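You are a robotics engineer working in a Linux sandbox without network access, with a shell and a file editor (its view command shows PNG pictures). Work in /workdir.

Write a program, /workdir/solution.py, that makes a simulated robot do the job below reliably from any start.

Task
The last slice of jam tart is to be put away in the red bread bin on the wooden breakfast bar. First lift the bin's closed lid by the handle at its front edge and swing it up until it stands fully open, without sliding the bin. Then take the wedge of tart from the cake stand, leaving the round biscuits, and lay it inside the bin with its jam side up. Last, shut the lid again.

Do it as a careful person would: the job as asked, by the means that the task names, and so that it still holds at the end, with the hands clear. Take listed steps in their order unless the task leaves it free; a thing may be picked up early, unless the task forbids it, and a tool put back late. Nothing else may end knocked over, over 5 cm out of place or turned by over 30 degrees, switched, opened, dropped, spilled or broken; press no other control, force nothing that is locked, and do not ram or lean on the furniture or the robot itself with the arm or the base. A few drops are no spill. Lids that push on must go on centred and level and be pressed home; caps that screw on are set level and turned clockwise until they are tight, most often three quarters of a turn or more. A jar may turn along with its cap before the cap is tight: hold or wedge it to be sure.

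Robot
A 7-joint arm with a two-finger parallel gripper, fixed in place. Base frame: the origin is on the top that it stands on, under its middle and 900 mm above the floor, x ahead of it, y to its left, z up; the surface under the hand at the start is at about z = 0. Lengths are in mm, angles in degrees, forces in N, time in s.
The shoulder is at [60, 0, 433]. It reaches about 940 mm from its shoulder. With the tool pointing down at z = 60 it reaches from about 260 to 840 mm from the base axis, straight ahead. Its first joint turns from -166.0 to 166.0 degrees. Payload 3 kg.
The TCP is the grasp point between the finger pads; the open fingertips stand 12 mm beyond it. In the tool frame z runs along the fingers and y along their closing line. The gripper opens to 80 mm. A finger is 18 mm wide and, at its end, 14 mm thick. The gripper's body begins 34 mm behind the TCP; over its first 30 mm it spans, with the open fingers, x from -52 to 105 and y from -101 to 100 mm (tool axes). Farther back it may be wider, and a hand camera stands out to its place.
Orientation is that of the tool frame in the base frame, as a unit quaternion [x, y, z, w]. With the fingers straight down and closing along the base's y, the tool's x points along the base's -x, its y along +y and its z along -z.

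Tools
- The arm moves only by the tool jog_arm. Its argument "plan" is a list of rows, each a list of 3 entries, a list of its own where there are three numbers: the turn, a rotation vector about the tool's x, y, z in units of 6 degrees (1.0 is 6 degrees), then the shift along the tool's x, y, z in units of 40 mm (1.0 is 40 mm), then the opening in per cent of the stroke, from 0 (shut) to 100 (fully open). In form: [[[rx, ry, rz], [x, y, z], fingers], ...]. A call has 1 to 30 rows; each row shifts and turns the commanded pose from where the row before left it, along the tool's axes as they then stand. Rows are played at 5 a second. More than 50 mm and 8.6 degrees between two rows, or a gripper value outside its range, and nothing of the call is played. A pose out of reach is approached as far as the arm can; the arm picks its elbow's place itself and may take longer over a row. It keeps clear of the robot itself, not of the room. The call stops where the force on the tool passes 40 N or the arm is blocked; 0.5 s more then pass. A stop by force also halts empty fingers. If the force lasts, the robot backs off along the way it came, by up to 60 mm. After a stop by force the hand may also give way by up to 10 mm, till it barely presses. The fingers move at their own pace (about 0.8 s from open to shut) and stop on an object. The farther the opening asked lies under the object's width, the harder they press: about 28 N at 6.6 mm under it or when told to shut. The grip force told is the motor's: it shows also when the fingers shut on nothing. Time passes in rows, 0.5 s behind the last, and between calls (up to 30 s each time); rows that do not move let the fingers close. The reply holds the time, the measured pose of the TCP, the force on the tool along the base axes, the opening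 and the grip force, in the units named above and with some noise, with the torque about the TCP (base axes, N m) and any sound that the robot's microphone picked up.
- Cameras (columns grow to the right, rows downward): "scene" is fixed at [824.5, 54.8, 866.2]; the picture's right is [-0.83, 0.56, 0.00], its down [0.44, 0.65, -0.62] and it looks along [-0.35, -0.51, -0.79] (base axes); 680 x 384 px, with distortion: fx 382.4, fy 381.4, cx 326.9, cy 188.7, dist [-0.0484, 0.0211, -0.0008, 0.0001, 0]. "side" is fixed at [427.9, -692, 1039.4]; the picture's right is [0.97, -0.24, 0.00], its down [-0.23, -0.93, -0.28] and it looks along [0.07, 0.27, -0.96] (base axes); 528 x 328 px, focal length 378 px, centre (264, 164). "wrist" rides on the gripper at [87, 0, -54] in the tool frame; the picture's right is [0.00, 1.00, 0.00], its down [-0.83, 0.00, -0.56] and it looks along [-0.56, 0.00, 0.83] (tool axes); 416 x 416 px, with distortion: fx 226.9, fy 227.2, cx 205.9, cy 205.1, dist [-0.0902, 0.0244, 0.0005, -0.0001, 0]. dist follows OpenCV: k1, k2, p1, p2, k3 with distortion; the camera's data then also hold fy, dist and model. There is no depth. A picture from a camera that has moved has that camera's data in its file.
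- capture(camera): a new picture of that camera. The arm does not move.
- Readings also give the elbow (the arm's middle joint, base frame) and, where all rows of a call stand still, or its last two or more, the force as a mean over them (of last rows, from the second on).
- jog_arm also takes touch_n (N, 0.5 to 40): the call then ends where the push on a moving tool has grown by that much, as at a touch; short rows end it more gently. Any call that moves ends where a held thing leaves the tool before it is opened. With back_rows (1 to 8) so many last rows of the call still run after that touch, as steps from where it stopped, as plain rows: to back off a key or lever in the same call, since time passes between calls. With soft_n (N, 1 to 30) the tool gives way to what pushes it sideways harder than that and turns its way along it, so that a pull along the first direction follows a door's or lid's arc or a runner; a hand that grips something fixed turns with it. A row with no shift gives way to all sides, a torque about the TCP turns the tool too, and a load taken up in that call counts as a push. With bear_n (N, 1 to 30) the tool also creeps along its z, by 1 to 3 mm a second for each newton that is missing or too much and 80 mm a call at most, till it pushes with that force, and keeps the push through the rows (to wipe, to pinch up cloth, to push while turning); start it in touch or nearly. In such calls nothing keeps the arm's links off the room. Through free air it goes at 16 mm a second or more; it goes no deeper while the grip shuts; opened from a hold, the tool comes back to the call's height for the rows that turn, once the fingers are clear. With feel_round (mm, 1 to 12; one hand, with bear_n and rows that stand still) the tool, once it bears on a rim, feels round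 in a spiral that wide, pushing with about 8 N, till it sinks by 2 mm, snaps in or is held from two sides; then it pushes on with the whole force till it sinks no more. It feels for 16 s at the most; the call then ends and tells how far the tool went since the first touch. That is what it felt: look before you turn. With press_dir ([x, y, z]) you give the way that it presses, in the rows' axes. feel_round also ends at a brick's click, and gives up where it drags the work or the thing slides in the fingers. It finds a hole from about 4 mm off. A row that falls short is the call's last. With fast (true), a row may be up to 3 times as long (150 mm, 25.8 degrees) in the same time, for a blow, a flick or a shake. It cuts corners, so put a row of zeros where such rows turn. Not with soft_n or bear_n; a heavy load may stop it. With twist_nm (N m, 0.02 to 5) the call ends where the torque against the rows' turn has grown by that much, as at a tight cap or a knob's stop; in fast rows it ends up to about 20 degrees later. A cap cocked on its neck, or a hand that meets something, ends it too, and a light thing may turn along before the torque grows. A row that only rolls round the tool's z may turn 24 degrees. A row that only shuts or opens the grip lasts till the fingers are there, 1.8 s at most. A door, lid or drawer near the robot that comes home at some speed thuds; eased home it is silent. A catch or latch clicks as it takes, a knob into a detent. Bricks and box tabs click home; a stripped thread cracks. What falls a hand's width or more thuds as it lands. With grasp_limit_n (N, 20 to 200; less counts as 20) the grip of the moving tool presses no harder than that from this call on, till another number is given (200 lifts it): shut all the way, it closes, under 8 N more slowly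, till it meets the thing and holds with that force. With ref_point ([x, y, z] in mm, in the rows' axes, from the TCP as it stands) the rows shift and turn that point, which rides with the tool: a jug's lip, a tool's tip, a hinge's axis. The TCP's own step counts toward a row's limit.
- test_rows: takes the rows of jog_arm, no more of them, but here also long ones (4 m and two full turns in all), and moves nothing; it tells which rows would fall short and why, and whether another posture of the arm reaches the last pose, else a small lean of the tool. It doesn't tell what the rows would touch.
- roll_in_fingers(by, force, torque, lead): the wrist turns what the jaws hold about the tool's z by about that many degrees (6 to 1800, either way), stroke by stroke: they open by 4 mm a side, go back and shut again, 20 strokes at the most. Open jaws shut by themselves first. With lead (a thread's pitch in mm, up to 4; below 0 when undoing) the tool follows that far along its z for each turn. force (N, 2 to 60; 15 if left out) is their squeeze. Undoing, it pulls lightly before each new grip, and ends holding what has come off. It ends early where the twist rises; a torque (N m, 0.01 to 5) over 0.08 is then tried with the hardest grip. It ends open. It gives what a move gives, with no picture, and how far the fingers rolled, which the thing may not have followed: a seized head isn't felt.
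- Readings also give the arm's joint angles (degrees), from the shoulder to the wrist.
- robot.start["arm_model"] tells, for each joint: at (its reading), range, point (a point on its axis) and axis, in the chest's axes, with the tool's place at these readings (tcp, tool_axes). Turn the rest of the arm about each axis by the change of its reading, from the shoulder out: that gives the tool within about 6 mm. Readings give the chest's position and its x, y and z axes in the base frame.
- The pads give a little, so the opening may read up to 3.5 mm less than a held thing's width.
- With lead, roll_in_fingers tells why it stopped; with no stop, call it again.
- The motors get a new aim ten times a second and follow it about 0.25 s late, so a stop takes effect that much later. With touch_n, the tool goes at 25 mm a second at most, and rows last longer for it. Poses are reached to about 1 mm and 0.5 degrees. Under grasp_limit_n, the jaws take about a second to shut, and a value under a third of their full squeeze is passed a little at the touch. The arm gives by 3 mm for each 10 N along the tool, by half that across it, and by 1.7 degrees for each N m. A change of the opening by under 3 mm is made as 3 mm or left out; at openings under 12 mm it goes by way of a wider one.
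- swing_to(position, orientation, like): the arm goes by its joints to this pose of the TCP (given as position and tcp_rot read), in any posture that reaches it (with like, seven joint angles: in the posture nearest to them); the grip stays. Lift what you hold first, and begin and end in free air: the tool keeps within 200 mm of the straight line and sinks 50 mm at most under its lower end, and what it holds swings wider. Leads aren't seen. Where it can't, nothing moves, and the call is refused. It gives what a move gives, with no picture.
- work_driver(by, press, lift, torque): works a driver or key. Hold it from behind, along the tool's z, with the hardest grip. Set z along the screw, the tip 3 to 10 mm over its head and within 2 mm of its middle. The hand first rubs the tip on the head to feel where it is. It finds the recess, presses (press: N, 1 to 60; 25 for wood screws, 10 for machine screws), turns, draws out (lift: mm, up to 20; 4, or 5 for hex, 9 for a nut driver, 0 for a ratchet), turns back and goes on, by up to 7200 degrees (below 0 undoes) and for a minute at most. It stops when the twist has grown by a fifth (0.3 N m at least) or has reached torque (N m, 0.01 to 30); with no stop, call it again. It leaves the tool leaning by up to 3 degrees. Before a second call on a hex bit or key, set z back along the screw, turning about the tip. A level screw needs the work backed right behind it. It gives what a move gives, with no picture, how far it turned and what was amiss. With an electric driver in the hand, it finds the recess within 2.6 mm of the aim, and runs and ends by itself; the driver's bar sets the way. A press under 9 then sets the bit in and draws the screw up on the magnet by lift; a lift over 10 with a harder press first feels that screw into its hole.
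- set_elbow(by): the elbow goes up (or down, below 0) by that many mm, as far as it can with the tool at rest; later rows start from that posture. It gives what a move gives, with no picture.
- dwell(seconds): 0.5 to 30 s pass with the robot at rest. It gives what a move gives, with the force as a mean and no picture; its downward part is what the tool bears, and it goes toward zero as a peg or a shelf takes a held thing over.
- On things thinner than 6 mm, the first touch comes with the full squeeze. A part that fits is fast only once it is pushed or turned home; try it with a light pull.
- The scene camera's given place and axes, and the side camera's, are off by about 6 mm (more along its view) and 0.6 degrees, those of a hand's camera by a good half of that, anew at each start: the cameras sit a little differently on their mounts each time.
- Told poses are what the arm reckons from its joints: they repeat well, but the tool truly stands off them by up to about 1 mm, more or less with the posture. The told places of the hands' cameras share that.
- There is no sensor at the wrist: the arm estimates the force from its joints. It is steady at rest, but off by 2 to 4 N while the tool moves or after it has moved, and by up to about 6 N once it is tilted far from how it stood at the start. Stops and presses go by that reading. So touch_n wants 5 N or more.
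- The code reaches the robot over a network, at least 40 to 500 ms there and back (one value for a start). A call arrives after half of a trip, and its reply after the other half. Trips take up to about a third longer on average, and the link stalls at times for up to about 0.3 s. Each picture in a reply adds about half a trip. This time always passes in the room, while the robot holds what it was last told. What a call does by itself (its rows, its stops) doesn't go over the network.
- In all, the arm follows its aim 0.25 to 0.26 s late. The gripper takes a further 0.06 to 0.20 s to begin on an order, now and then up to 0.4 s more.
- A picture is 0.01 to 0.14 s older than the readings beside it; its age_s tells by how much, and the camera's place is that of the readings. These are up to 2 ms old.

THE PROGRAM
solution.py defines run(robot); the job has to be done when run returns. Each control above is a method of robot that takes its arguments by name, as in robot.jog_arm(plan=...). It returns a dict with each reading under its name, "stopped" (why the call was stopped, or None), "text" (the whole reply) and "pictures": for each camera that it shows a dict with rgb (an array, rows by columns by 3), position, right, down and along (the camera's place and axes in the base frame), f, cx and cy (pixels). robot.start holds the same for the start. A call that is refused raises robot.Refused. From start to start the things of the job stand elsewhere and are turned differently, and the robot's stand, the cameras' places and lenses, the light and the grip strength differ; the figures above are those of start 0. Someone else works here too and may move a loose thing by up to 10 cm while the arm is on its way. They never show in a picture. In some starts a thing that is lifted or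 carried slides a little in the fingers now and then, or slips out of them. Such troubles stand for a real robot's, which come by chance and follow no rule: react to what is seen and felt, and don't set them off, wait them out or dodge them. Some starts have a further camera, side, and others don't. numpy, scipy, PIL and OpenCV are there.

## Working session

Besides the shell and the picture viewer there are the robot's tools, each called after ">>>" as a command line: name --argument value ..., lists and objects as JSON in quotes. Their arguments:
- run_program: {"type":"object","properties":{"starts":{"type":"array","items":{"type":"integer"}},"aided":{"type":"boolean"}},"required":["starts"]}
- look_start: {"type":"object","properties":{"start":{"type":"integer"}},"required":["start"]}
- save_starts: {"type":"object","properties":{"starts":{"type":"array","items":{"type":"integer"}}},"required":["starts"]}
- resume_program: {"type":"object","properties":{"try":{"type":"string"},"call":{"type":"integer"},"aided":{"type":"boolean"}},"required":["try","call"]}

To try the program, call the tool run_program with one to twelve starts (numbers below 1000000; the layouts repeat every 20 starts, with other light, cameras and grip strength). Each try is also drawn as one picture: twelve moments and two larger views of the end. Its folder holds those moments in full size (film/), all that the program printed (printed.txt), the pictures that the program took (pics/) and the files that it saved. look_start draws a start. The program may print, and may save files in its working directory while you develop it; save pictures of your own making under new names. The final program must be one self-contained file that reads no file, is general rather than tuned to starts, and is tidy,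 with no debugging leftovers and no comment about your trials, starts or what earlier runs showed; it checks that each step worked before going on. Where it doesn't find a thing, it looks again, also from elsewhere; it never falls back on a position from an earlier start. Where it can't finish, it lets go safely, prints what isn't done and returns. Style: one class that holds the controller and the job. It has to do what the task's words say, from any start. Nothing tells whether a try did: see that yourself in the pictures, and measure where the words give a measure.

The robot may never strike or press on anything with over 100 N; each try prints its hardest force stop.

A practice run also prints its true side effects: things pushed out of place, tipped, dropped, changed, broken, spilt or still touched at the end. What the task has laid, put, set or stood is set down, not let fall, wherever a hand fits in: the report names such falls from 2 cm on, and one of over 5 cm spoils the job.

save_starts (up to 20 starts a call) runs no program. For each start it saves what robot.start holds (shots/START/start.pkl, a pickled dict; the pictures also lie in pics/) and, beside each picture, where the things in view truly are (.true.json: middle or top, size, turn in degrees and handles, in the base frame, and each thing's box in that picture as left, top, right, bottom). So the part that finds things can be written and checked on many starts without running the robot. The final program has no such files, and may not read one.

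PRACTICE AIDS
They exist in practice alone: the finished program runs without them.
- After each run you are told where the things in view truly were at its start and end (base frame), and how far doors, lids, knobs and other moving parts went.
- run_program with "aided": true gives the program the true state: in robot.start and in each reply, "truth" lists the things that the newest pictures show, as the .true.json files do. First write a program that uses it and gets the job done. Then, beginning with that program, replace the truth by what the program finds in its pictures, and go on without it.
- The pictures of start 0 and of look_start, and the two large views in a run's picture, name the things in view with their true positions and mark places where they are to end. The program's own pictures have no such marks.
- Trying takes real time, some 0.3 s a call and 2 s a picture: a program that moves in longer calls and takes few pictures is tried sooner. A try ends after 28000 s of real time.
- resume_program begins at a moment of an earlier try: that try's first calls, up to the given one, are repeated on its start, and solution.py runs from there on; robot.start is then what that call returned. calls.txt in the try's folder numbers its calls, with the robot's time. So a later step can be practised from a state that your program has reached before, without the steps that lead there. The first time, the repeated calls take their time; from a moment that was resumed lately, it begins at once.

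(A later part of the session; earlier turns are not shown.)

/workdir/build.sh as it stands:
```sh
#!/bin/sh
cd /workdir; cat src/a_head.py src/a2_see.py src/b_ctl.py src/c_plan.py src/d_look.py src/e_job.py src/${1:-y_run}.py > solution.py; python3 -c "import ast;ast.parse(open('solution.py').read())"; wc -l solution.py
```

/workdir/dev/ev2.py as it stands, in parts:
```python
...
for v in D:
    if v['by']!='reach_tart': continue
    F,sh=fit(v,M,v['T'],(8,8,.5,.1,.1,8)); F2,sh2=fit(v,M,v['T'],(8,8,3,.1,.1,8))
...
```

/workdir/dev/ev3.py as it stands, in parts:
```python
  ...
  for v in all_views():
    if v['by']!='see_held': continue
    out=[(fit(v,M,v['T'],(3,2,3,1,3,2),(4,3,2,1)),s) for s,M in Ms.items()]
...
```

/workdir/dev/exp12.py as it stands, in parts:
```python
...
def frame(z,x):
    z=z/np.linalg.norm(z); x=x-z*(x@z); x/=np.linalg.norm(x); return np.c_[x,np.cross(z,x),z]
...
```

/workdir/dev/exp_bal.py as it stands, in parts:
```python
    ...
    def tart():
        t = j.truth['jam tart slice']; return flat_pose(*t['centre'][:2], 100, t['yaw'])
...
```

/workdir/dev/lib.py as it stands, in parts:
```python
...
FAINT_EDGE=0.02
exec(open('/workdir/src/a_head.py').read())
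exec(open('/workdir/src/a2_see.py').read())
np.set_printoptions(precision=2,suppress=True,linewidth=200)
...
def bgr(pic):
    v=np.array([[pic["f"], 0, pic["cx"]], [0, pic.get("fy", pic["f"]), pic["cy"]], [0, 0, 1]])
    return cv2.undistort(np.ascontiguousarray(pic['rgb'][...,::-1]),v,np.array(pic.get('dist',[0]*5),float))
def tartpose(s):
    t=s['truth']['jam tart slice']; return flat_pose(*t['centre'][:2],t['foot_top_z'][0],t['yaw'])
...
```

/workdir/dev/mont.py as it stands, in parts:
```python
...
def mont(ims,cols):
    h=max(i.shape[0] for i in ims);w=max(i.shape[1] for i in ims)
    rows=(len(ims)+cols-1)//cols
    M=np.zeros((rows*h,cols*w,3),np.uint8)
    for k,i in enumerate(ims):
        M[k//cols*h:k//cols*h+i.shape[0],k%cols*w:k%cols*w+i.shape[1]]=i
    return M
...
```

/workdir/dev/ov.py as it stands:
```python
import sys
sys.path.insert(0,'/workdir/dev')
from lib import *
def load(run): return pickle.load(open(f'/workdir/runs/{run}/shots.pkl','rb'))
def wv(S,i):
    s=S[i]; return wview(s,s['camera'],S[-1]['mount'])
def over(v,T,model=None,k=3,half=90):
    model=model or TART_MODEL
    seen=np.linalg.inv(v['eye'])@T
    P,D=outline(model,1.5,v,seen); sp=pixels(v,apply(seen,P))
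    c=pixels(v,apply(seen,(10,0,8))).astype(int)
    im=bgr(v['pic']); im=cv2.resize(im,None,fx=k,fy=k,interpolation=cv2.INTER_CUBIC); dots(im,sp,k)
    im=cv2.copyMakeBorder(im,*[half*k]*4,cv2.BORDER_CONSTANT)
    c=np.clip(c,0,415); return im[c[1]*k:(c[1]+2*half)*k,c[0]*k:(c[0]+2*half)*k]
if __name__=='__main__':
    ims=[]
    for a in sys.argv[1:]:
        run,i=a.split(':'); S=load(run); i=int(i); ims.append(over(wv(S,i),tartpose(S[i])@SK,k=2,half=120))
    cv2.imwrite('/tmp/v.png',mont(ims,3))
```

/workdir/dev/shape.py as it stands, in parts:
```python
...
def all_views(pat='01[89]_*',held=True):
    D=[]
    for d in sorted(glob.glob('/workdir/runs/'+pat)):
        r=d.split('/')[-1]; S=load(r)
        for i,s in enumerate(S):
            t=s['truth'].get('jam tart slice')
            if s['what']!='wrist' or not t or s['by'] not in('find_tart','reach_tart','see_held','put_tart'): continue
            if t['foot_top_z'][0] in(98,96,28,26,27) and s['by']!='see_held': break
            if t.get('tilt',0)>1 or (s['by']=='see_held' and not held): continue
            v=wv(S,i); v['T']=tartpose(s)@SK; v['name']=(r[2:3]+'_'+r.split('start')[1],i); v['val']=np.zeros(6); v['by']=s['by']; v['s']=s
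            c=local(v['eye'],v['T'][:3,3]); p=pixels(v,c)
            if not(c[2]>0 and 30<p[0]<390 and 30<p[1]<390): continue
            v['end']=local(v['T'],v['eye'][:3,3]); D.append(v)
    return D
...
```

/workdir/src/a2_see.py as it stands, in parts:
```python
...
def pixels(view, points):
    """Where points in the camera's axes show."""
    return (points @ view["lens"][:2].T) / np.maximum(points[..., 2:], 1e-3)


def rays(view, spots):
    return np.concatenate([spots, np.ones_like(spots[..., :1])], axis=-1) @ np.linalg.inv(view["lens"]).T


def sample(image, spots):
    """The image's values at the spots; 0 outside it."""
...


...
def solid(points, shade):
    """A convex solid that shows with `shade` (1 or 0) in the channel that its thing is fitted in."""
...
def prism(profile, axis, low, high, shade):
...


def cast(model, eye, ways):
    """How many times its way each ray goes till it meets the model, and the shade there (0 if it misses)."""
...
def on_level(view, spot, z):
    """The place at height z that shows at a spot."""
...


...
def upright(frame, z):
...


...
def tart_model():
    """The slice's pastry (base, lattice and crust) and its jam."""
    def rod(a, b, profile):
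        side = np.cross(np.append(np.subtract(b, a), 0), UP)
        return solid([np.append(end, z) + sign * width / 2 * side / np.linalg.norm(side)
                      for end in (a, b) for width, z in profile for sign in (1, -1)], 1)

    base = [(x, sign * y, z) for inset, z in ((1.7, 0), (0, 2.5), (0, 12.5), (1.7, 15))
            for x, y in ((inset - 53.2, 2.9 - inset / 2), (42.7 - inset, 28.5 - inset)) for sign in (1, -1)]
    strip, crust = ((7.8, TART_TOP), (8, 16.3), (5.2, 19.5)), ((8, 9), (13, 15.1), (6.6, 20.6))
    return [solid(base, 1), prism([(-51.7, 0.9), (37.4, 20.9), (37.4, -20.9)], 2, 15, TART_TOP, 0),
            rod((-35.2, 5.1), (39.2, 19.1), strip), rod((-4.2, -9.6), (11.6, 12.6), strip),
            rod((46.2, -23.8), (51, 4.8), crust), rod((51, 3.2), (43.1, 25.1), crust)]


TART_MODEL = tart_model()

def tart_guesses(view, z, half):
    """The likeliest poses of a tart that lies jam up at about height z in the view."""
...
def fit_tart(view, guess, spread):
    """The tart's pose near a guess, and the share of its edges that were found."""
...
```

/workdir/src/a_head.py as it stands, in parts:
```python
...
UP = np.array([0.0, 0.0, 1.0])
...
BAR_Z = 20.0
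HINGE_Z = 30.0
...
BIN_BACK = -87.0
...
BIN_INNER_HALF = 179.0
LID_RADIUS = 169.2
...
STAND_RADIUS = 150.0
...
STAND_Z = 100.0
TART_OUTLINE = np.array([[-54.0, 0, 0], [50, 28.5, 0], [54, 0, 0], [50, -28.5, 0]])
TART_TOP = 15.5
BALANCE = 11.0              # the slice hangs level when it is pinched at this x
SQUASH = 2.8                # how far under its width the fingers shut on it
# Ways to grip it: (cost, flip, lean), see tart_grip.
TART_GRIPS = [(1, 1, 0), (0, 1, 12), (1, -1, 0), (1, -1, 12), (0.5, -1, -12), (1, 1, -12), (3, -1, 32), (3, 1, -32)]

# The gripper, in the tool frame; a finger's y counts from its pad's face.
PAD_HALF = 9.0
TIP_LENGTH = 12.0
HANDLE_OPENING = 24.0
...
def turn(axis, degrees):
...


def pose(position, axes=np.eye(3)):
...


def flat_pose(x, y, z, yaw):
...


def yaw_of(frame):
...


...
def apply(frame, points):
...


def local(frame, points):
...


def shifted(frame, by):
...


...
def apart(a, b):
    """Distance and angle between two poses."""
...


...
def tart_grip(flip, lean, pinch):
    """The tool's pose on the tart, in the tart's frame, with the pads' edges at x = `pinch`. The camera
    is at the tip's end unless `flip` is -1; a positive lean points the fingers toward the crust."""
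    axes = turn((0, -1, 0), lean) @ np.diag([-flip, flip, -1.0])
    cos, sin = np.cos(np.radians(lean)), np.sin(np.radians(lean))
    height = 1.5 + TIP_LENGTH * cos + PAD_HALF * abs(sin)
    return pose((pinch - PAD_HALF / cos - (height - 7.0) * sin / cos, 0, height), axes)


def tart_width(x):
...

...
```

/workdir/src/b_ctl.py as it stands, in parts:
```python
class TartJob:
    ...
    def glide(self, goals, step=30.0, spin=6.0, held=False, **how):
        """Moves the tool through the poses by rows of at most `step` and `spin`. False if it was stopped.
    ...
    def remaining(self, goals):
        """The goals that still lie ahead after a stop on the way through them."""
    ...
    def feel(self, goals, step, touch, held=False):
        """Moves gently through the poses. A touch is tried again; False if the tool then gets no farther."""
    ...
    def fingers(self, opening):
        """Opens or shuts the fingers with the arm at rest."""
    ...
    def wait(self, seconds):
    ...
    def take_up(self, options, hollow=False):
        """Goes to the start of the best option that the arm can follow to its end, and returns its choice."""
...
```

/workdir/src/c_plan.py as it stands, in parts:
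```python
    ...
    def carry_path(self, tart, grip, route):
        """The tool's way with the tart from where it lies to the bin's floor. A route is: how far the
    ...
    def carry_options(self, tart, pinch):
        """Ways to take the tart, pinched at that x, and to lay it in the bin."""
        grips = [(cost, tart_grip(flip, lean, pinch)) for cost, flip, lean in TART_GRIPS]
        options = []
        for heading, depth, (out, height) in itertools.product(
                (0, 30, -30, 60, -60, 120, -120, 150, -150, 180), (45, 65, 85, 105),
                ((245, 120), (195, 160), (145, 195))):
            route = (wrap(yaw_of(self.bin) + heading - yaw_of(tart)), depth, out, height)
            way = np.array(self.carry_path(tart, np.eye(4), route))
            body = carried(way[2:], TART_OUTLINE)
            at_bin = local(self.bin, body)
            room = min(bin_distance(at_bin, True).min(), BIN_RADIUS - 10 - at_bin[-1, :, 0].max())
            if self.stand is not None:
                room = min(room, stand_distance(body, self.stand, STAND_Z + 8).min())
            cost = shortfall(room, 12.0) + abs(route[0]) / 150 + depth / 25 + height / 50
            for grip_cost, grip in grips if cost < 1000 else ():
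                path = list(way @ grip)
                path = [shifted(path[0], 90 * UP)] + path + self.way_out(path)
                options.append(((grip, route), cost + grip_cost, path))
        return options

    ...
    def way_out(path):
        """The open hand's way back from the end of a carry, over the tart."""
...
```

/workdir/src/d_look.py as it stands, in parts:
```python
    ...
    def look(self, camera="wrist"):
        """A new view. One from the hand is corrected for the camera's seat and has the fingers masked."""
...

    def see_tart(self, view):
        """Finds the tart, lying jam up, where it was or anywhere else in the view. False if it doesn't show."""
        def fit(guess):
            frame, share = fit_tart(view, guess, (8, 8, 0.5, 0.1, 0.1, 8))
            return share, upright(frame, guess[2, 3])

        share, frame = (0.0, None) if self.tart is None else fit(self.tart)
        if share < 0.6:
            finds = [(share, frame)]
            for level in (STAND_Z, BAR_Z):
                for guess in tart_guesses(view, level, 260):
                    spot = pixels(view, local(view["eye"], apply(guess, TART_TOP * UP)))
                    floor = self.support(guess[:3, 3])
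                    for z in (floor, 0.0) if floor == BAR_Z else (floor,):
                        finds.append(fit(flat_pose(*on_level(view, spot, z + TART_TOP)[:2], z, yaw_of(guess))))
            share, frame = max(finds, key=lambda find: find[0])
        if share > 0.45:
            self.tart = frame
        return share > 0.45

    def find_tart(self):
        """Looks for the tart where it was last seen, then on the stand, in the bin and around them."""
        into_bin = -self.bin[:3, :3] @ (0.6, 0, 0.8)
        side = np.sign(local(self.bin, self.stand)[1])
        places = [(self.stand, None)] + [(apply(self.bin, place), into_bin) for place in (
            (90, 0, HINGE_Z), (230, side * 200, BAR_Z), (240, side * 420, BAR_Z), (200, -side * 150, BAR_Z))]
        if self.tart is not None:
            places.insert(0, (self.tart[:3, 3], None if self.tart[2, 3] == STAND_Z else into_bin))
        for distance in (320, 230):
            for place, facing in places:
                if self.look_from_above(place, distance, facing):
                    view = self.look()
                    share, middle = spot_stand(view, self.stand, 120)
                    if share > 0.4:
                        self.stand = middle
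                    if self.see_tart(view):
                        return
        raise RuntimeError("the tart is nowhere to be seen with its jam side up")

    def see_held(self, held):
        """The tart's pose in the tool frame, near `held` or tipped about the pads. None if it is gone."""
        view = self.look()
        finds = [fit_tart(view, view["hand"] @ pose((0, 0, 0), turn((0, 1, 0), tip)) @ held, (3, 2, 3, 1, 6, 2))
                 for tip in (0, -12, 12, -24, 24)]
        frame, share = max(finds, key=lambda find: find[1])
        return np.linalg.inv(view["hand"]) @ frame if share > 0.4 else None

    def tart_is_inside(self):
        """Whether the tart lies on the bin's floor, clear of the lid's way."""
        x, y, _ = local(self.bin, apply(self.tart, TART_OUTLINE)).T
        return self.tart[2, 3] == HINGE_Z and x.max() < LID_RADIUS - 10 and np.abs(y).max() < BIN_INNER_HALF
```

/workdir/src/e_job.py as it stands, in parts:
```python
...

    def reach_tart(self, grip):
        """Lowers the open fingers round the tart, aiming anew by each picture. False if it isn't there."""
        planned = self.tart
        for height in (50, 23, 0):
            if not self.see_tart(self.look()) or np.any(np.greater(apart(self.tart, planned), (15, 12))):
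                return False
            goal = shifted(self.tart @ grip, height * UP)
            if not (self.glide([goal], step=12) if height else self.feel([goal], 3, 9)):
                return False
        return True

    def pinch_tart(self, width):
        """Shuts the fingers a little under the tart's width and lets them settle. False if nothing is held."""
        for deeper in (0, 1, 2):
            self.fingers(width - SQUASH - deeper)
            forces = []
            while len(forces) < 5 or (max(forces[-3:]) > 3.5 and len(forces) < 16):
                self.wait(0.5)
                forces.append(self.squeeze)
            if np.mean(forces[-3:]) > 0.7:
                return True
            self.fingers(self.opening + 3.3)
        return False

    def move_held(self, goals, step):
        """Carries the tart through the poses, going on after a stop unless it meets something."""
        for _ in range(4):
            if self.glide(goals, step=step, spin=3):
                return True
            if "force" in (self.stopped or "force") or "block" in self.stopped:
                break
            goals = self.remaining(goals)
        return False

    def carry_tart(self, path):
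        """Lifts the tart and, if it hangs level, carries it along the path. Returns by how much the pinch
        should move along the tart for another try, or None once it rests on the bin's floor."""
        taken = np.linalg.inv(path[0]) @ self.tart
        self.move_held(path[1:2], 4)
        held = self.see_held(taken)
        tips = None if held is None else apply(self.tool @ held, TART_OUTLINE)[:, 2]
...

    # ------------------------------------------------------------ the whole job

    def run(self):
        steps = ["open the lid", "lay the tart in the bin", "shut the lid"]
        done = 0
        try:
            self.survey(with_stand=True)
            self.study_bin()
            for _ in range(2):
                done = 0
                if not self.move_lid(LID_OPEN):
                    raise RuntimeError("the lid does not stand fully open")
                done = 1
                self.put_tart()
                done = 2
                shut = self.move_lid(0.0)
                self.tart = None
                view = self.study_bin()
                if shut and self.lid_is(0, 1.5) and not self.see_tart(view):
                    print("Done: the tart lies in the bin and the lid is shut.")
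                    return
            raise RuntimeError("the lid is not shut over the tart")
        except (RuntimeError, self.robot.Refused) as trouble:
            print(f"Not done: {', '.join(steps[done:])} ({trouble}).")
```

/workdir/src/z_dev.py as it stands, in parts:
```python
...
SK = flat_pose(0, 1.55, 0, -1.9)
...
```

View /tmp/v.png

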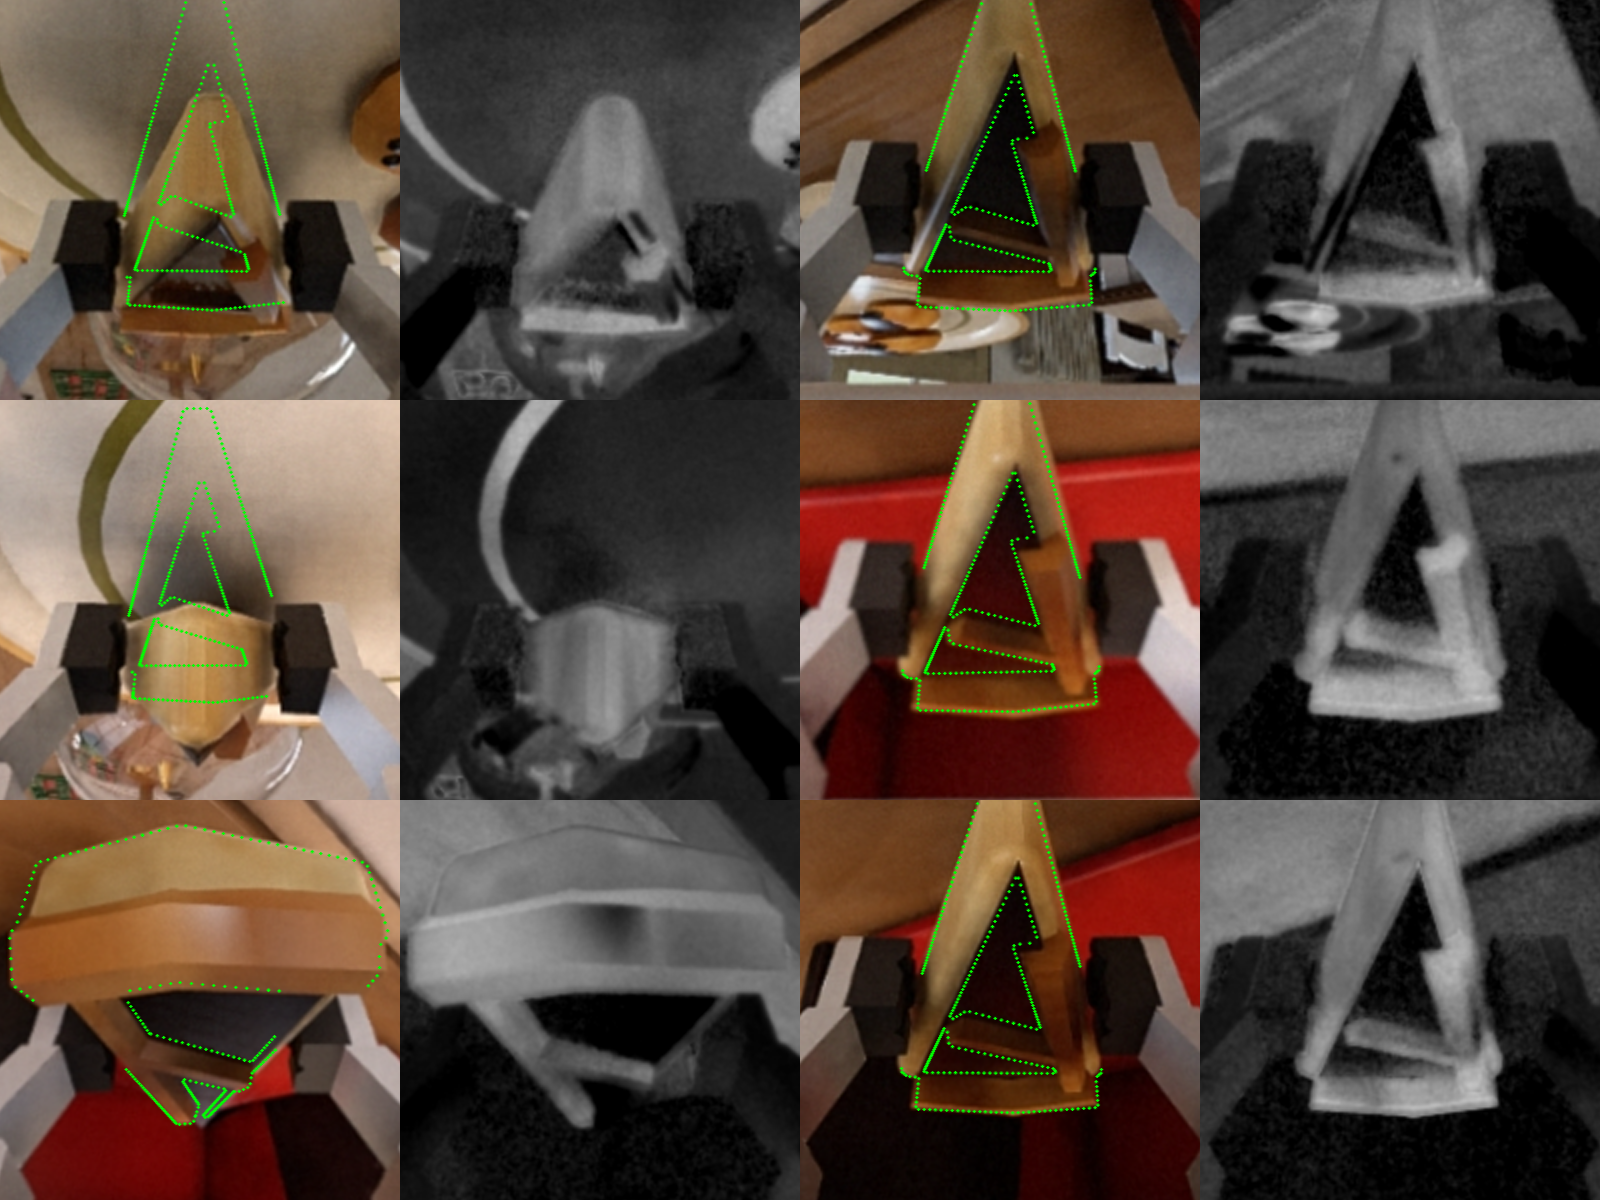

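```bash
cd /workdir && python3 - <<'EOF'
import re
s=open('src/a2_see.py').read()
a=s.index('    base = [(x, sign * y, z)'); b=s.index('TART_MODEL = tart_model()')
s=s[:a]+'''    base = [(x, y, z) for inset, z in ((0, 0), (0, 13.6), (2.3, 15.3))
            for x, y in ((inset - 52.6, 2.7 - inset / 2), (44.5 - inset, 29 - inset), (53.1 - inset, 3.2),
                         (44.5 - inset, inset - 29), (inset - 52.6, inset / 2 - 2.7))]
    strip, crust = ((7.4, TART_TOP), (8.1, 16.1), (4.6, 20.3)), ((8, 10), (13.9, 15.7), (6.9, 21.5))
    return [solid(base, 1), prism([(-50.6, 1), (36.1, 20.9), (36.1, -21.1)], 2, 15.3, TART_TOP, 0),
            rod((-34.9, 4.9), (39.1, 19.5), strip), rod((-4.9, -9.5), (10.8, 13.1), strip),
            rod((44.7, -23.7), (49.2, 4.6), crust), rod((49.2, 3), (41.4, 25.5), crust)]


'''+s[b:]
open('src/a2_see.py','w').write(s)
s=open('src/a_head.py').read()
s=s.replace('TART_TOP = 15.5','TART_TOP = 15.8')
open('src/a_head.py','w').write(s)
EOF
cat > dev/ev5.py <<'EOF'
import sys
sys.path.insert(0,'/workdir/dev')
from ov import *
def tart_colours(view, frame):
    spots = 6 * np.argwhere(view["clear"][::6, ::6])[:, ::-1].astype(float)
    seen = np.linalg.inv(view["eye"]) @ frame
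    reach, shade = cast(TART_MODEL, local(seen, (0, 0, 0)), rays(view, spots) @ seen[:3, :3])
    colour = sample(view["pastry"], spots)
    return colour[shade == 1], colour[np.isfinite(reach) & (shade == 0)]
def score(view,frame,level):
    p,j=tart_colours(view,frame); right=np.concatenate([p>level,j<level]); return np.where(right,1,-2).sum()
for d in sorted(glob.glob('/workdir/runs/01[89]_*')):
    r=d.split('/')[-1]; S=load(r); last=None
    for i,s in enumerate(S):
        if s['by']=='reach_tart': last=i
        if s['by']!='see_held': continue
        if S[i-1]['by']=='reach_tart':
            v=wv(S,last); T=S[i]['tart']; T=fit_tart(v,T,(8,8,.5,.1,.1,8))[0]; p,j=tart_colours(v,T); lv=(np.median(p),np.median(j)); level=np.mean(lv)
            T0=S[i]['tart']; taken=np.linalg.inv(shifted(S[i]['tool'],-20*UP))@T
        if s['truth']['jam tart slice']['foot_top_z'][0] in(98,96,118,116): continue
        v=wv(S,i); F=v['tool']@taken; t0=time.time()
        C=[(tip,drop) for tip in range(-32,33,8) for drop in (0,5,10,15,20)]
        P=pose((11,0,8)); sc=np.array([score(v,shifted(F@P@pose((0,0,0),turn((0,1,0),tip))@np.linalg.inv(P),-drop*UP),level) for tip,drop in C])
        o=np.argsort(-sc); p,j=tart_colours(v,F)
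        print(r[2]+'_'+r.split('start')[1],i,np.round(lv,2),s['squeeze'],'tilt',s['truth']['jam tart slice'].get('tilt'),'dz',round(F[2,3]-tartpose(s)[2,3]),[(C[k],int(sc[k])) for k in o[:2]],'level',sc[C.index((0,0))],np.mean(p>level).round(2),np.mean(j<level).round(2))
print(time.time()-t0)
EOF
python3 dev/ev5.py
```

```text
8_12 11 [0.3  0.01] 1.0 tilt 0 dz 0 [((0, 0), 195), ((8, 5), 85)] level 195 0.88 0.84
8_12 12 [0.3  0.01] 0.9 tilt 0 dz 0 [((0, 0), 249), ((8, 10), 133)] level 249 0.96 0.82
8_12 13 [0.3  0.01] 1.2 tilt 0 dz 0 [((0, 0), 252), ((8, 5), 117)] level 252 0.94 0.89
8_12 14 [0.3  0.01] 1.7 tilt 0 dz 0 [((0, 0), 231), ((8, 5), 103)] level 231 0.92 0.87
8_8 11 [ 0.25 -0.  ] 1.2 tilt 0 dz 0 [((0, 0), 144), ((16, 15), 44)] level 144 0.76 0.99
8_8 12 [ 0.25 -0.  ] 1.7 tilt 1 dz 0 [((0, 0), 237), ((8, 10), 129)] level 237 0.9 0.86
8_8 13 [ 0.25 -0.  ] 1.4 tilt 0 dz 0 [((0, 0), 261), ((8, 10), 155)] level 261 0.95 0.8
8_8 14 [ 0.25 -0.  ] 1.4 tilt 0 dz 0 [((0, 0), 237), ((8, 5), 138)] level 237 0.93 0.74
9_0 11 [0.3 0. ] 0.3 tilt 0 dz -3 [((8, 0), 55), ((8, 5), 49)] level 3 0.71 0.54
9_0 12 [0.3 0. ] 0.8 tilt 1 dz -4 [((8, 5), 91), ((16, 15), 75)] level 57 0.76 0.63
9_0 13 [0.3 0. ] 0.8 tilt 1 dz -3 [((8, 0), 142), ((0, 0), 126)] level 126 0.9 0.47
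9_0 14 [0.3 0. ] 1.7 tilt 1 dz -3 [((8, 0), 121), ((8, 5), 94)] level 72 0.82 0.5
9_1 11 [0.32 0.02] 0.8 tilt 18 dz 13 [((24, 10), 60), ((16, 0), 58)] level -96 0.65 0.23
9_1 12 [0.32 0.02] 0.1 tilt 0 dz 26 [((24, 20), 103), ((32, 20), 101)] level -27 0.7 0.42
9_1 19 [0.3  0.01] 1.1 tilt 0 dz 0 [((0, 0), 188), ((8, 5), 68)] level 188 0.89 0.88
9_1 20 [0.3  0.01] 1.1 tilt 0 dz 0 [((0, 0), 167), ((8, 10), 109)] level 167 0.84 0.94
9_1 21 [0.3  0.01] 1.4 tilt 0 dz 1 [((0, 0), 197), ((8, 10), 94)] level 197 0.9 0.89
9_1 22 [0.3  0.01] 1.6 tilt 0 dz 0 [((0, 0), 197), ((8, 5), 56)] level 197 0.89 0.94
9_10 11 [0.31 0.02] 0.8 tilt 0 dz -3 [((8, 0), 85), ((8, 5), 52)] level 39 0.76 0.56
9_10 12 [0.31 0.02] 1.1 tilt 1 dz -3 [((0, 0), 147), ((8, 0), 133)] level 147 0.9 0.59
9_10 13 [0.31 0.02] 0.5 tilt 1 dz -3 [((8, 0), 172), ((8, 5), 130)] level 126 0.92 0.43
9_10 14 [0.31 0.02] 0.1 tilt 0 dz 14 [((0, 15), 181), ((0, 10), 177)] level -48 0.64 0.55
9_2 11 [0.34 0.13] 0.0 tilt 0 dz 20 [((0, 20), 184), ((8, 15), 174)] level -74 0.49 0.84
9_2 16 [0.34 0.13] 0.1 tilt 0 dz 20 [((0, 20), 247), ((8, 20), 214)] level -145 0.45 0.78
9_2 24 [0.28 0.01] 1.0 tilt 23 dz 21 [((24, 5), 108), ((32, 10), 94)] level -155 0.54 0.09
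9_2 29 [0.29 0.01] 2.1 tilt 0 dz 1 [((0, 0), 129), ((0, 5), 81)] level 129 0.87 0.7
9_2 30 [0.29 0.01] 1.7 tilt 0 dz 1 [((0, 0), 147), ((0, 5), 135)] level 147 0.9 0.7
9_2 31 [0.29 0.01] 2.2 tilt 1 dz 1 [((0, 0), 141), ((0, 5), 135)] level 141 0.94 0.55
9_2 32 [0.29 0.01] 1.8 tilt 0 dz 1 [((0, 0), 141), ((0, 5), 114)] level 141 0.92 0.62
9_3 14 [0.35 0.02] 0.0 tilt 0 dz 20 [((0, 20), 359), ((8, 15), 308)] level -288 0.45 0.62
9_4 11 [0.32 0.02] 0.8 tilt 1 dz -2 [((-24, 15), 297), ((-32, 20), 288)] level 203 0.83 0.7
9_4 12 [0.32 0.02] 1.0 tilt 1 dz -2 [((0, 0), 311), ((-24, 15), 303)] level 311 0.92 0.69
9_4 13 [0.32 0.02] 1.4 tilt 0 dz -2 [((0, 0), 287), ((-24, 20), 281)] level 287 0.9 0.66
9_4 14 [0.32 0.02] 0.7 tilt 0 dz -2 [((-32, 20), 246), ((-24, 15), 243)] level 182 0.82 0.66
9_5 14 [ 0.32 -0.  ] 0.1 tilt 0 dz 20 [((0, 20), 260), ((8, 15), 216)] level -483 0.34 0.71
9_5 20 [0.33 0.01] 0.6 tilt 0 dz 0 [((0, 0), 296), ((-8, 5), 241)] level 296 0.84 0.96
9_5 21 [0.33 0.01] 0.8 tilt 0 dz 0 [((0, 0), 362), ((-24, 20), 286)] level 362 0.89 0.97
9_5 22 [0.33 0.01] 0.7 tilt 0 dz 0 [((0, 0), 287), ((-32, 20), 226)] level 287 0.83 0.95
9_7 11 [0.39 0.02] 0.1 tilt 0 dz 17 [((8, 20), 262), ((16, 20), 242)] level -529 0.26 0.78
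9_7 21 [0.34 0.02] 2.7 tilt 0 dz 0 [((-32, 20), 163), ((-24, 15), 125)] level 90 0.7 0.85
9_9 11 [0.3  0.01] 1.0 tilt 0 dz -2 [((-24, 15), 312), ((-32, 20), 308)] level 242 0.84 0.7
9_9 13 [0.3  0.01] 0.8 tilt 0 dz -1 [((-24, 15), 313), ((-32, 20), 296)] level 293 0.88 0.68
9_9 14 [0.3  0.01] 1.0 tilt 1 dz -1 [((-24, 15), 258), ((-32, 20), 253)] level 194 0.8 0.7
9_9 28 [0.32 0.  ] 0.9 tilt 0 dz 2 [((0, 0), 317), ((-24, 15), 254)] level 317 0.82 0.97
9_9 29 [0.32 0.  ] 0.9 tilt 0 dz 2 [((0, 0), 290), ((-24, 15), 245)] level 290 0.8 0.97
9_9 30 [0.32 0.  ] 0.4 tilt 0 dz 2 [((0, 0), 314), ((-24, 15), 260)] level 314 0.82 0.99
9_9 31 [0.32 0.  ] 0.5 tilt 0 dz 2 [((0, 0), 308), ((-24, 15), 250)] level 308 0.81 0.97
0.12805652618408203
```

```bash
cd /workdir && cat >> src/a2_see.py <<'EOF'


def tart_colours(view, frame, step):
    """The colours, every `step` pixels, where a tart at that pose would show its pastry and its jam."""
    spots = step * np.argwhere(view["clear"][::step, ::step])[:, ::-1].astype(float)
    ways = rays(view, spots) @ view["eye"][:3, :3].T @ frame[:3, :3]
    reach, shade = cast(TART_MODEL, local(frame, view["eye"][:3, 3]), ways)
    colour = sample(view["pastry"], spots)
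    return colour[shade == 1], colour[np.isfinite(reach) & (shade == 0)]
EOF
cat > dev/ev6.py <<'EOF'
import sys
sys.path.insert(0,'/workdir/dev')
from ov import *
def support(s,place):
    x,y,_=local(s['bin'],place)
    if np.linalg.norm(place[:2]-s['stand'][:2])<STAND_RADIUS-10 and place[2]>STAND_Z-30: return STAND_Z
    return HINGE_Z if BIN_BACK<x<LID_RADIUS and abs(y)<BIN_INNER_HALF else BAR_Z
R=[]
for d in sorted(glob.glob('/workdir/runs/01[89]_*')):
    r=d.split('/')[-1]; S=load(r)
    for i,s in enumerate(S):
        if s['by'] not in('find_tart','put_tart','study_bin','reach_tart') or s['stand'] is None or s['what']!='wrist': continue
        if s['by']=='reach_tart' and S[i-1]['by']=='reach_tart' and S[i+1]['by']=='reach_tart': continue
        t=s['truth'].get('jam tart slice'); 
        if t and t['foot_top_z'][0] in(98,96): continue
        view=wv(S,i); T=tartpose(s)@SK if t else np.eye(4)
        G=[T] if t else []
        for level in (STAND_Z,BAR_Z):
            for guess in tart_guesses(view,level,260):
                spot=pixels(view,local(view['eye'],apply(guess,TART_TOP*UP))); floor=support(s,guess[:3,3])
                for z in (floor,0.0) if floor==BAR_Z else (floor,): G.append(flat_pose(*on_level(view,spot,z+TART_TOP)[:2],z,yaw_of(guess)))
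        for k,g in enumerate(G):
            F,sh=fit_tart(view,g,(8,8,.5,.1,.1,8))
            if sh<0.35: continue
            p,j=tart_colours(view,F,3)
            if min(len(p),len(j))<3: c=a=0
            else:
                c=np.median(p)-np.median(j); lv=(np.median(p)+np.median(j))/2; a=(np.mean(p>lv)+np.mean(j<lv))/2
            dd,aa=apart(F,T); R.append((r[2]+'_'+r.split('start')[1],i,s['by'],k==0 and bool(t),round(dd),round(aa),round(sh,2),round(c,2),round(a,2),len(p),len(j),round(F[2,3])))
pickle.dump(R,open('/tmp/R.pkl','wb'))
good=[x for x in R if x[4]<10 and x[5]<5]; bad=[x for x in R if not(x[4]<10 and x[5]<5)]
print(len(good),len(bad))
for key in (6,7,8): print('good low',*sorted(good,key=lambda x:x[key])[:4],sep='\n  ')
print('bad',*sorted(bad,key=lambda x:-x[6]-x[8])[:22],sep='\n  ')
EOF
time python3 dev/ev6.py | sed 's/np.float64(\([^)]*\))/\1/g;s/np.float32(\([^)]*\))/\1/g'
```

```text
133 75
good low
  ('9_5', 23, 'put_tart', True, 3, 0, 0.51, 0.28, 0.8, 174, 37, 26)
  ('9_0', 15, 'put_tart', True, 3, 0, 0.56, 0.21, 0.82, 229, 50, 30)
  ('9_0', 15, 'put_tart', False, 3, 0, 0.56, 0.21, 0.82, 229, 50, 30)
  ('9_10', 15, 'put_tart', True, 6, 2, 0.56, -0.05, 0.21, 107, 6, 30)
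good low
  ('9_10', 15, 'put_tart', True, 6, 2, 0.56, -0.05, 0.21, 107, 6, 30)
  ('9_2', 33, 'put_tart', True, 8, 1, 0.7, -0.05, 0.26, 68, 4, 30)
  ('9_1', 23, 'put_tart', True, 6, 1, 0.82, 0, 0, 86, 2, 30)
  ('9_4', 3, 'study_bin', True, 2, 2, 0.79, 0, 0, 12, 1, 100)
good low
  ('9_1', 23, 'put_tart', True, 6, 1, 0.82, 0, 0, 86, 2, 30)
  ('9_4', 3, 'study_bin', True, 2, 2, 0.79, 0, 0, 12, 1, 100)
  ('9_10', 15, 'put_tart', True, 6, 2, 0.56, -0.05, 0.21, 107, 6, 30)
  ('9_2', 33, 'put_tart', True, 8, 1, 0.7, -0.05, 0.26, 68, 4, 30)
bad
  ('9_2', 28, 'reach_tart', False, 263, 149, 0.62, 0.25, 0.89, 96, 21, 0)
  ('9_2', 23, 'reach_tart', False, 267, 150, 0.59, 0.23, 0.89, 89, 22, 0)
  ('9_10', 10, 'reach_tart', False, 246, 149, 0.54, 0.26, 0.91, 101, 29, 0)
  ('9_0', 10, 'reach_tart', False, 242, 149, 0.53, 0.27, 0.91, 107, 31, 0)
  ('9_10', 10, 'reach_tart', False, 207, 149, 0.53, 0.25, 0.86, 137, 32, 20)
  ('9_1', 13, 'find_tart', False, 308, 130, 0.45, 0.14, 0.9, 25, 4, 0)
  ('9_2', 26, 'reach_tart', False, 108, 1, 0.53, 0.31, 0.81, 174, 94, 0)
  ('8_12', 10, 'reach_tart', False, 215, 150, 0.5, 0.27, 0.83, 128, 34, 20)
  ('9_1', 10, 'reach_tart', False, 204, 149, 0.51, 0.29, 0.82, 135, 34, 20)
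  ('9_2', 21, 'reach_tart', False, 108, 0, 0.52, 0.3, 0.8, 177, 87, 0)
  ('9_1', 18, 'reach_tart', False, 240, 149, 0.49, 0.28, 0.83, 106, 31, 0)
  ('9_2', 28, 'reach_tart', False, 223, 149, 0.46, 0.24, 0.85, 119, 27, 20)
  ('9_9', 19, 'study_bin', False, 496, 72, 0.5, 0.09, 0.8, 22, 8, 0)
  ('9_0', 10, 'reach_tart', False, 207, 149, 0.43, 0.26, 0.86, 135, 35, 20)
  ('9_1', 10, 'reach_tart', False, 244, 150, 0.48, 0.29, 0.81, 104, 27, 0)
  ('9_1', 13, 'find_tart', False, 269, 133, 0.5, 0.12, 0.78, 33, 5, 20)
  ('9_1', 18, 'reach_tart', False, 205, 149, 0.46, 0.28, 0.82, 131, 35, 20)
  ('9_9', 36, 'study_bin', False, 467, 66, 0.52, 0.12, 0.75, 24, 8, 20)
  ('8_12', 10, 'reach_tart', False, 248, 150, 0.46, 0.25, 0.8, 107, 27, 0)
  ('9_1', 8, 'reach_tart', False, 104, 2, 0.44, 0.29, 0.82, 200, 102, 0)
  ('9_2', 23, 'reach_tart', False, 228, 150, 0.4, 0.24, 0.86, 112, 26, 20)
  ('9_0', 8, 'reach_tart', False, 104, 0, 0.41, 0.3, 0.84, 207, 106, 0)
real	0m57.150s
user	1m10.078s
sys	0m0.852s
```

```bash
cd /workdir && ls shots/0 | head; python3 - <<'EOF'
import json,glob,numpy as np
np.set_printoptions(precision=0,suppress=True)
for s in range(20):
    T={}
    for f in glob.glob(f'shots/{s}/*.true.json')+glob.glob(f'shots/{s}/pics/*.true.json'):
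        d=json.load(open(f)); d=d if isinstance(d,list) else d.get('things',d)
        for t in d: T[t['name']]=t
    if s==0: print([(k,v.get('size')) for k,v in T.items()][:30])
    t=T.get('jam tart slice')
    if not t: print(s,'no tart');continue
    c=np.array(t['centre'][:2]); a=np.radians(t['yaw']-1.9); R=np.array([[np.cos(a),-np.sin(a)],[np.sin(a),np.cos(a)]])
    out=[]
    for k,v in T.items():
        if 'centre' in v and v is not t and 'stand' not in k and np.linalg.norm(np.array(v['centre'][:2])-c)<150 and v['centre'][2]>95:
            p=(np.array(v['centre'][:2])-c)@R-(0,1.55); r=max(v['size'][:2])/2
            q=np.maximum(np.abs([p[0]-4,abs(p[1])-(25+7)])-(10,7),0); out.append((round(np.linalg.norm(q)-r),k[:14],p.round().tolist()))
    st=[v for k,v in T.items() if k=='cake stand']
    print(s,sorted(out)[:2],st and ((np.array(st[0]['centre'][:2])-c)@R))
EOF
```

```text
pics
start.pkl
[('bread bin lid', None), ('jam tart slice', [108.0, 57.0, 17.0]), ('bread bin', [380.0, 262.0, 185.0]), ('calculator key 7', None), ('calculator key 4', None), ('calculator key 8', None), ('calculator key 5', None), ('calculator key 1', None), ('calculator key 9', None), ('calculator key 2', None), ('grater presser', None), ('calculator key 6', None), ('calculator clear key', None), ('calculator divide key', None), ('calculator', [104.0, 150.0, 14.0]), ('calculator key 3', None)]
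0 [] []
1 [] []
2 [] []
3 [] []
4 [] []
5 [] []
6 [] []
7 [(40, 'dipped biscuit', [-69.0, 63.0])] []
8 [] []
9 [] []
10 [] []
11 [] []
12 [] []
13 [] []
14 [] []
15 [] []
16 [] []
17 [] []
18 [] []
19 [] []
```

```bash
cd /workdir && cat > dev/top.py <<'EOF'
import sys
sys.path.insert(0,'/workdir/dev')
from ov import *
ims=[]
for d in sorted(sum([glob.glob('/workdir/runs/'+p) for p in sys.argv[1:]],[])):
    r=d.split('/')[-1]; S=load(r); seen=[]
    for i,s in enumerate(S):
        t=s['truth'].get('jam tart slice')
        if s['by']!='find_tart' or not t or t['foot_top_z'][0]!=100: continue
        T=tartpose(s)@SK
        if any(apart(T,o)[0]<12 for o in seen): continue
        seen.append(T); v=wv(S,i); st=np.arange(-120,120.); g=np.stack([*np.meshgrid(st,-st),np.full((240,240),8.)],-1)
        sp=pixels(v,local(v['eye'],apply(T,g))).astype(np.float32); im=cv2.remap(bgr(s['pic']),sp[...,0],sp[...,1],cv2.INTER_CUBIC)
        for sg in (1,-1): cv2.rectangle(im,(120-7,120+sg*25),(120+13,120+sg*39),(0,255,0),1)
        cv2.putText(im,r[2:3]+'_'+r.split('start')[1]+f'#{i}',(3,14),0,0.5,(255,0,0),2); ims.append(im)
cv2.imwrite('/tmp/v.png',mont(ims,5))
EOF
python3 dev/top.py '01[89]_*'
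```

```text
(no output)
```

View /tmp/v.png

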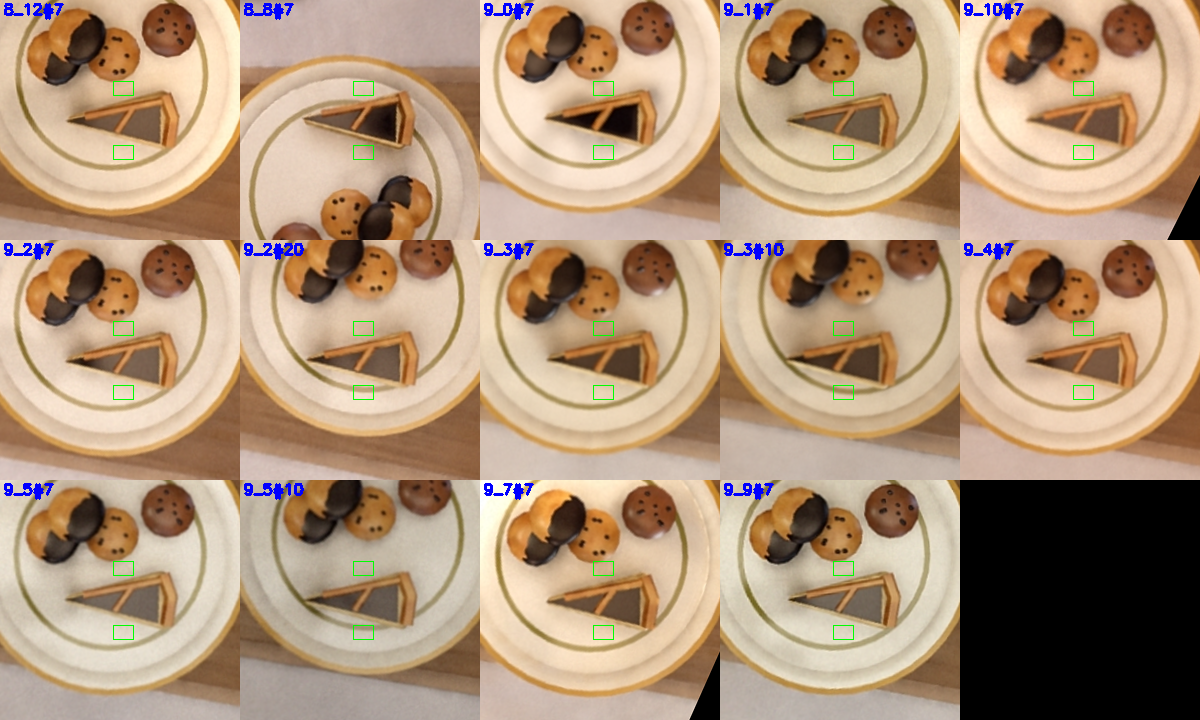

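```bash
cd /workdir && python3 - <<'EOF'
def sub(f,a,b,new):
    s=open(f).read(); i=s.index(a); j=s.index(b,i) if b else len(s); open(f,'w').write(s[:i]+new+s[j:])
def rep(f,a,b):
    s=open(f).read(); assert s.count(a)==1,(f,a,s.count(a)); open(f,'w').write(s.replace(a,b))
rep('src/a_head.py','BALANCE = 11.0 ','BALANCE = 13.0 ')
sub('src/a_head.py','TART_GRIPS =','\n\n# The gripper','TART_GRIPS = [(0, 1, 0), (0.3, 1, 12), (0.3, -1, 0), (0.8, -1, -12), (1.5, -1, 12), (1.5, 1, -12),\n              (8, -1, 32), (8, 1, -32)]')
rep('src/a_head.py','''    return pose((pinch - PAD_HALF / cos - (height - 7.0) * sin / cos, 0, height), axes)''','''    contact = 7.0 + abs(lean) / 8
    return pose((pinch - PAD_HALF / cos - (height - contact) * sin / cos, 0, height), axes)''')
rep('src/c_plan.py','BIN_RADIUS - 10 - at_bin[-1, :, 0].max()','LID_RADIUS - 15 - at_bin[-1, :, 0].max()')
rep('src/b_ctl.py','''        self.tart = None
''','''        self.tart = None
        self.crust_level = None     # the colour that parts the tart's pastry from its jam
''')
sub('src/d_look.py','    def see_tart(self, view):','    def find_tart','''    def see_tart(self, view):
        """Finds the tart, lying jam up, where it was or anywhere else in the view. False if it doesn't show."""
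        def fit(guess):
            frame, share = fit_tart(view, guess, (8, 8, 0.5, 0.1, 0.1, 8))
            colours = tart_colours(view, frame, 3) if share > 0.5 else [()]
            if min(map(len, colours)) < 5 or np.median(colours[0]) < np.median(colours[1]) + 0.14:
                return 0.0, None, None
            return share, upright(frame, guess[2, 3]), np.mean([np.median(part) for part in colours])

        finds = [(0.0, None, None) if self.tart is None else fit(self.tart)]
        if finds[0][0] < 0.6:
            for guess in tart_guesses(view, STAND_Z, 260) + tart_guesses(view, BAR_Z, 260):
                spot = pixels(view, local(view["eye"], apply(guess, TART_TOP * UP)))
                floor = max(self.support(on_level(view, spot, z + TART_TOP)) for z in (STAND_Z, HINGE_Z))
                for z in (floor, 0.0) if floor == BAR_Z else (floor,):
                    finds.append(fit(flat_pose(*on_level(view, spot, z + TART_TOP)[:2], z, yaw_of(guess))))
        share, frame, level = max(finds, key=lambda find: find[0])
        if share:
            self.tart, self.crust_level = frame, level
        return share > 0

''')
sub('src/d_look.py','    def see_held(self, held):','    def tart_is_inside','''    def tart_match(self, view, frame):
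        """For the pixels that a tart at this pose would cover: whether they have its colours."""
        pastry, jam = tart_colours(view, frame, 6)
        return np.concatenate([pastry > self.crust_level, jam < self.crust_level])

    def see_held(self, taken):
        """How the tart, once at `taken` in the tool frame, hangs now: by how many degrees its crust has
        tipped down, and how far its lowest point has sunk."""
        view = self.look()
        level = view["hand"] @ taken
        pads = pose((BALANCE, 0, TART_TOP / 2))
        best = (-np.inf, 0, level)
        for tip, slide in itertools.product(range(-32, 33, 8), (0, 4, 8)):
            frame = shifted(level @ pads @ pose((0, 0, 0), turn((0, 1, 0), tip)) @ np.linalg.inv(pads), -slide * UP)
            score = np.where(self.tart_match(view, frame), 1, -2).sum() - 2 * abs(tip) - 4 * slide
            if score > best[0]:
                best = (score, tip, frame)
        _, tip, frame = best
        return tip, level[2, 3] - apply(frame, TART_OUTLINE)[:, 2].min()

''')
rep('src/d_look.py','x.max() < LID_RADIUS - 10','x.max() < LID_RADIUS - 7')
sub('src/e_job.py','    def reach_tart(self, grip):','    # ------------------------------------------------------------ the whole job','''    def reach_tart(self, grip):
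        """Lowers the open fingers round the tart, aiming anew by each picture. False if it isn't there."""
        planned = self.tart
        for height in (50, 23, 0):
            if not self.see_tart(self.look()) or np.any(np.greater(apart(self.tart, planned), (15, 12))):
                return False
            goal = shifted(self.tart @ grip, height * UP)
            if not (self.glide([goal], step=12) if height else self.feel([goal], 3, 8)):
                return False
        match = self.tart_match(self.look(), self.tart)
        return match.sum() > 0.65 * len(match)

    def pinch_tart(self, opening):
        """Shuts the fingers to the opening, or a little more if they barely press, and lets them settle.
        False if nothing is held."""
        for deeper in (0, 1, 2):
            self.fingers(opening - deeper)
            forces = []
            while len(forces) < 6 or (max(forces[-4:]) > 3.5 and len(forces) < 16):
                self.wait(0.5)
                forces.append(self.squeeze)
            if np.mean(forces[-4:]) > 0.7:
                return True
            self.fingers(self.opening + 3.3)
        return False

    def has_tart(self):
        """Whether the fingers still press on it. The grip is so light that one low reading tells nothing."""
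        for _ in range(4):
            if self.squeeze > 0.35:
                return True
            self.wait(0.5)
        return False

    def move_held(self, goals, step, **how):
        """Carries the tart through the poses. False if it is lost or the hand gets no farther."""
        for _ in range(4):
            arrived = self.glide(goals, step=step, spin=3, **how)
            pressed = np.linalg.norm(self.force) > 12 or not (how or "held thing" in (self.stopped or ""))
            if not self.has_tart():
                return False
            if arrived or pressed:
                return arrived
            goals = self.remaining(goals)
        return False

    def carry_tart(self, path):
        """Lifts the tart and, if it hangs well, carries it along the path and sets it down.
        Returns whether it got there, and by how many degrees it tipped."""
        taken = np.linalg.inv(path[0]) @ self.tart
        tip, sag = 0, 0.0
        for first, last, step in ((1, 2, 4), (2, 7, 12), (7, 11, 12), (11, 16, 12)):
            going = self.move_held([shifted(goal, min(sag, 15) * UP) for goal in path[first:last]], step)
            self.tart = upright(self.tool @ taken, self.support(self.tool[:3, 3] + 20 * UP))
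            if going:
                tip, sag = self.see_held(taken)
            if not going or (first == 1 and sag > 10):
                if self.has_tart():
                    self.move_held(self.remaining(path[::-1]), 4, touch_n=8)
                return False, tip
        self.move_held(path[-1:], 2.5, touch_n=8)
        return True, tip

    def put_tart(self):
        """Takes the tart from where it lies and lays it in the bin."""
        pinch, squash = BALANCE, SQUASH
        self.find_tart()
        for _ in range(8):
            self.ground = min(BAR_Z, self.tart[2, 3])
            choice = self.take_up(self.carry_options(self.tart, pinch), hollow=True)
            if choice is not None:
                grip, route = choice
                wide = self.opening = tart_width(pinch) + 7
                path = None
                try:
                    if self.reach_tart(grip):
                        taken = np.linalg.inv(self.tart) @ self.tool
                        if self.pinch_tart(tart_width(pinch + taken[0, 3] - grip[0, 3]) - squash):
                            path = self.carry_path(self.tart, taken, route)
                            _, tip = self.carry_tart(path)
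                            pinch = np.clip(pinch + np.clip(tip / 6, -3, 3), BALANCE - 5, BALANCE + 5)
                            squash = min(squash + 0.4, SQUASH + 0.8)
                finally:
                    self.fingers(wide + 1)
                if path is not None and apart(self.tool, path[-1])[0] < 20:
                    self.glide(self.way_out(path), step=12)
                else:
                    self.glide([shifted(self.tool, 30 * UP)], step=10)
            self.find_tart()
            if self.tart_is_inside():
                return
        raise RuntimeError("the tart could not be carried over")

''')
EOF
grep -n "held thing\|changed by" -r runs/019_start0/log.txt runs/019_start10/log.txt | head; grep -rhoa "stopped in row [0-9]*: [a-z ,;']*" runs/*/printed.txt runs/*/log.txt | sed 's/row [0-9]*//' | sort | uniq -c
```

```text
runs/019_start0/log.txt:11:36    stop: stopped in row 3: the force on the tool changed by F [-0.2  0.4 -0.1]
runs/019_start0/log.txt:20:63    stop: stopped in row 1: the held thing left the tool; th F [ 1.2 -0.5 -2.2]
runs/019_start0/log.txt:35:116    stop: stopped in row 4: the force on the tool changed by F [-0.4 -1.1  0.7]
runs/019_start10/log.txt:11:39    stop: stopped in row 4: the force on the tool changed by F [ 0.1 -0.9 -2.7]
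runs/019_start10/log.txt:23:91    stop: stopped in row 15: the held thing left the tool; t F [-1.5  0.4  0.7]
runs/019_start10/log.txt:35:133    stop: stopped in row 4: the force on the tool changed by F [-2.8 -2.9  3.3]
      2 stopped in : th
     21 stopped in : the force on the tool changed b 
     18 stopped in : the force on the tool changed by 
     12 stopped in : the force on the tool changed by as much  lid 
      3 stopped in : the force on the tool changed by as much a 
      1 stopped in : the force on the tool changed by as much as was asked; the commanded pose now lies on the row's line, as far along as the tool got 
      1 stopped in : the force on the tool changed by as much as was asked; the commanded pose now lies on the row's line, as far along as the tool got lid 
      2 stopped in : the held thing left the tool;  
      1 stopped in : the held thing left the tool; t 
     18 stopped in : the held thing left the tool; th 
      1 stopped in : the held thing left the tool; the command 
      3 stopped in : the held thing left the tool; the commande 
      4 stopped in : the held thing left the tool; the commanded pose is now the measured one 
```

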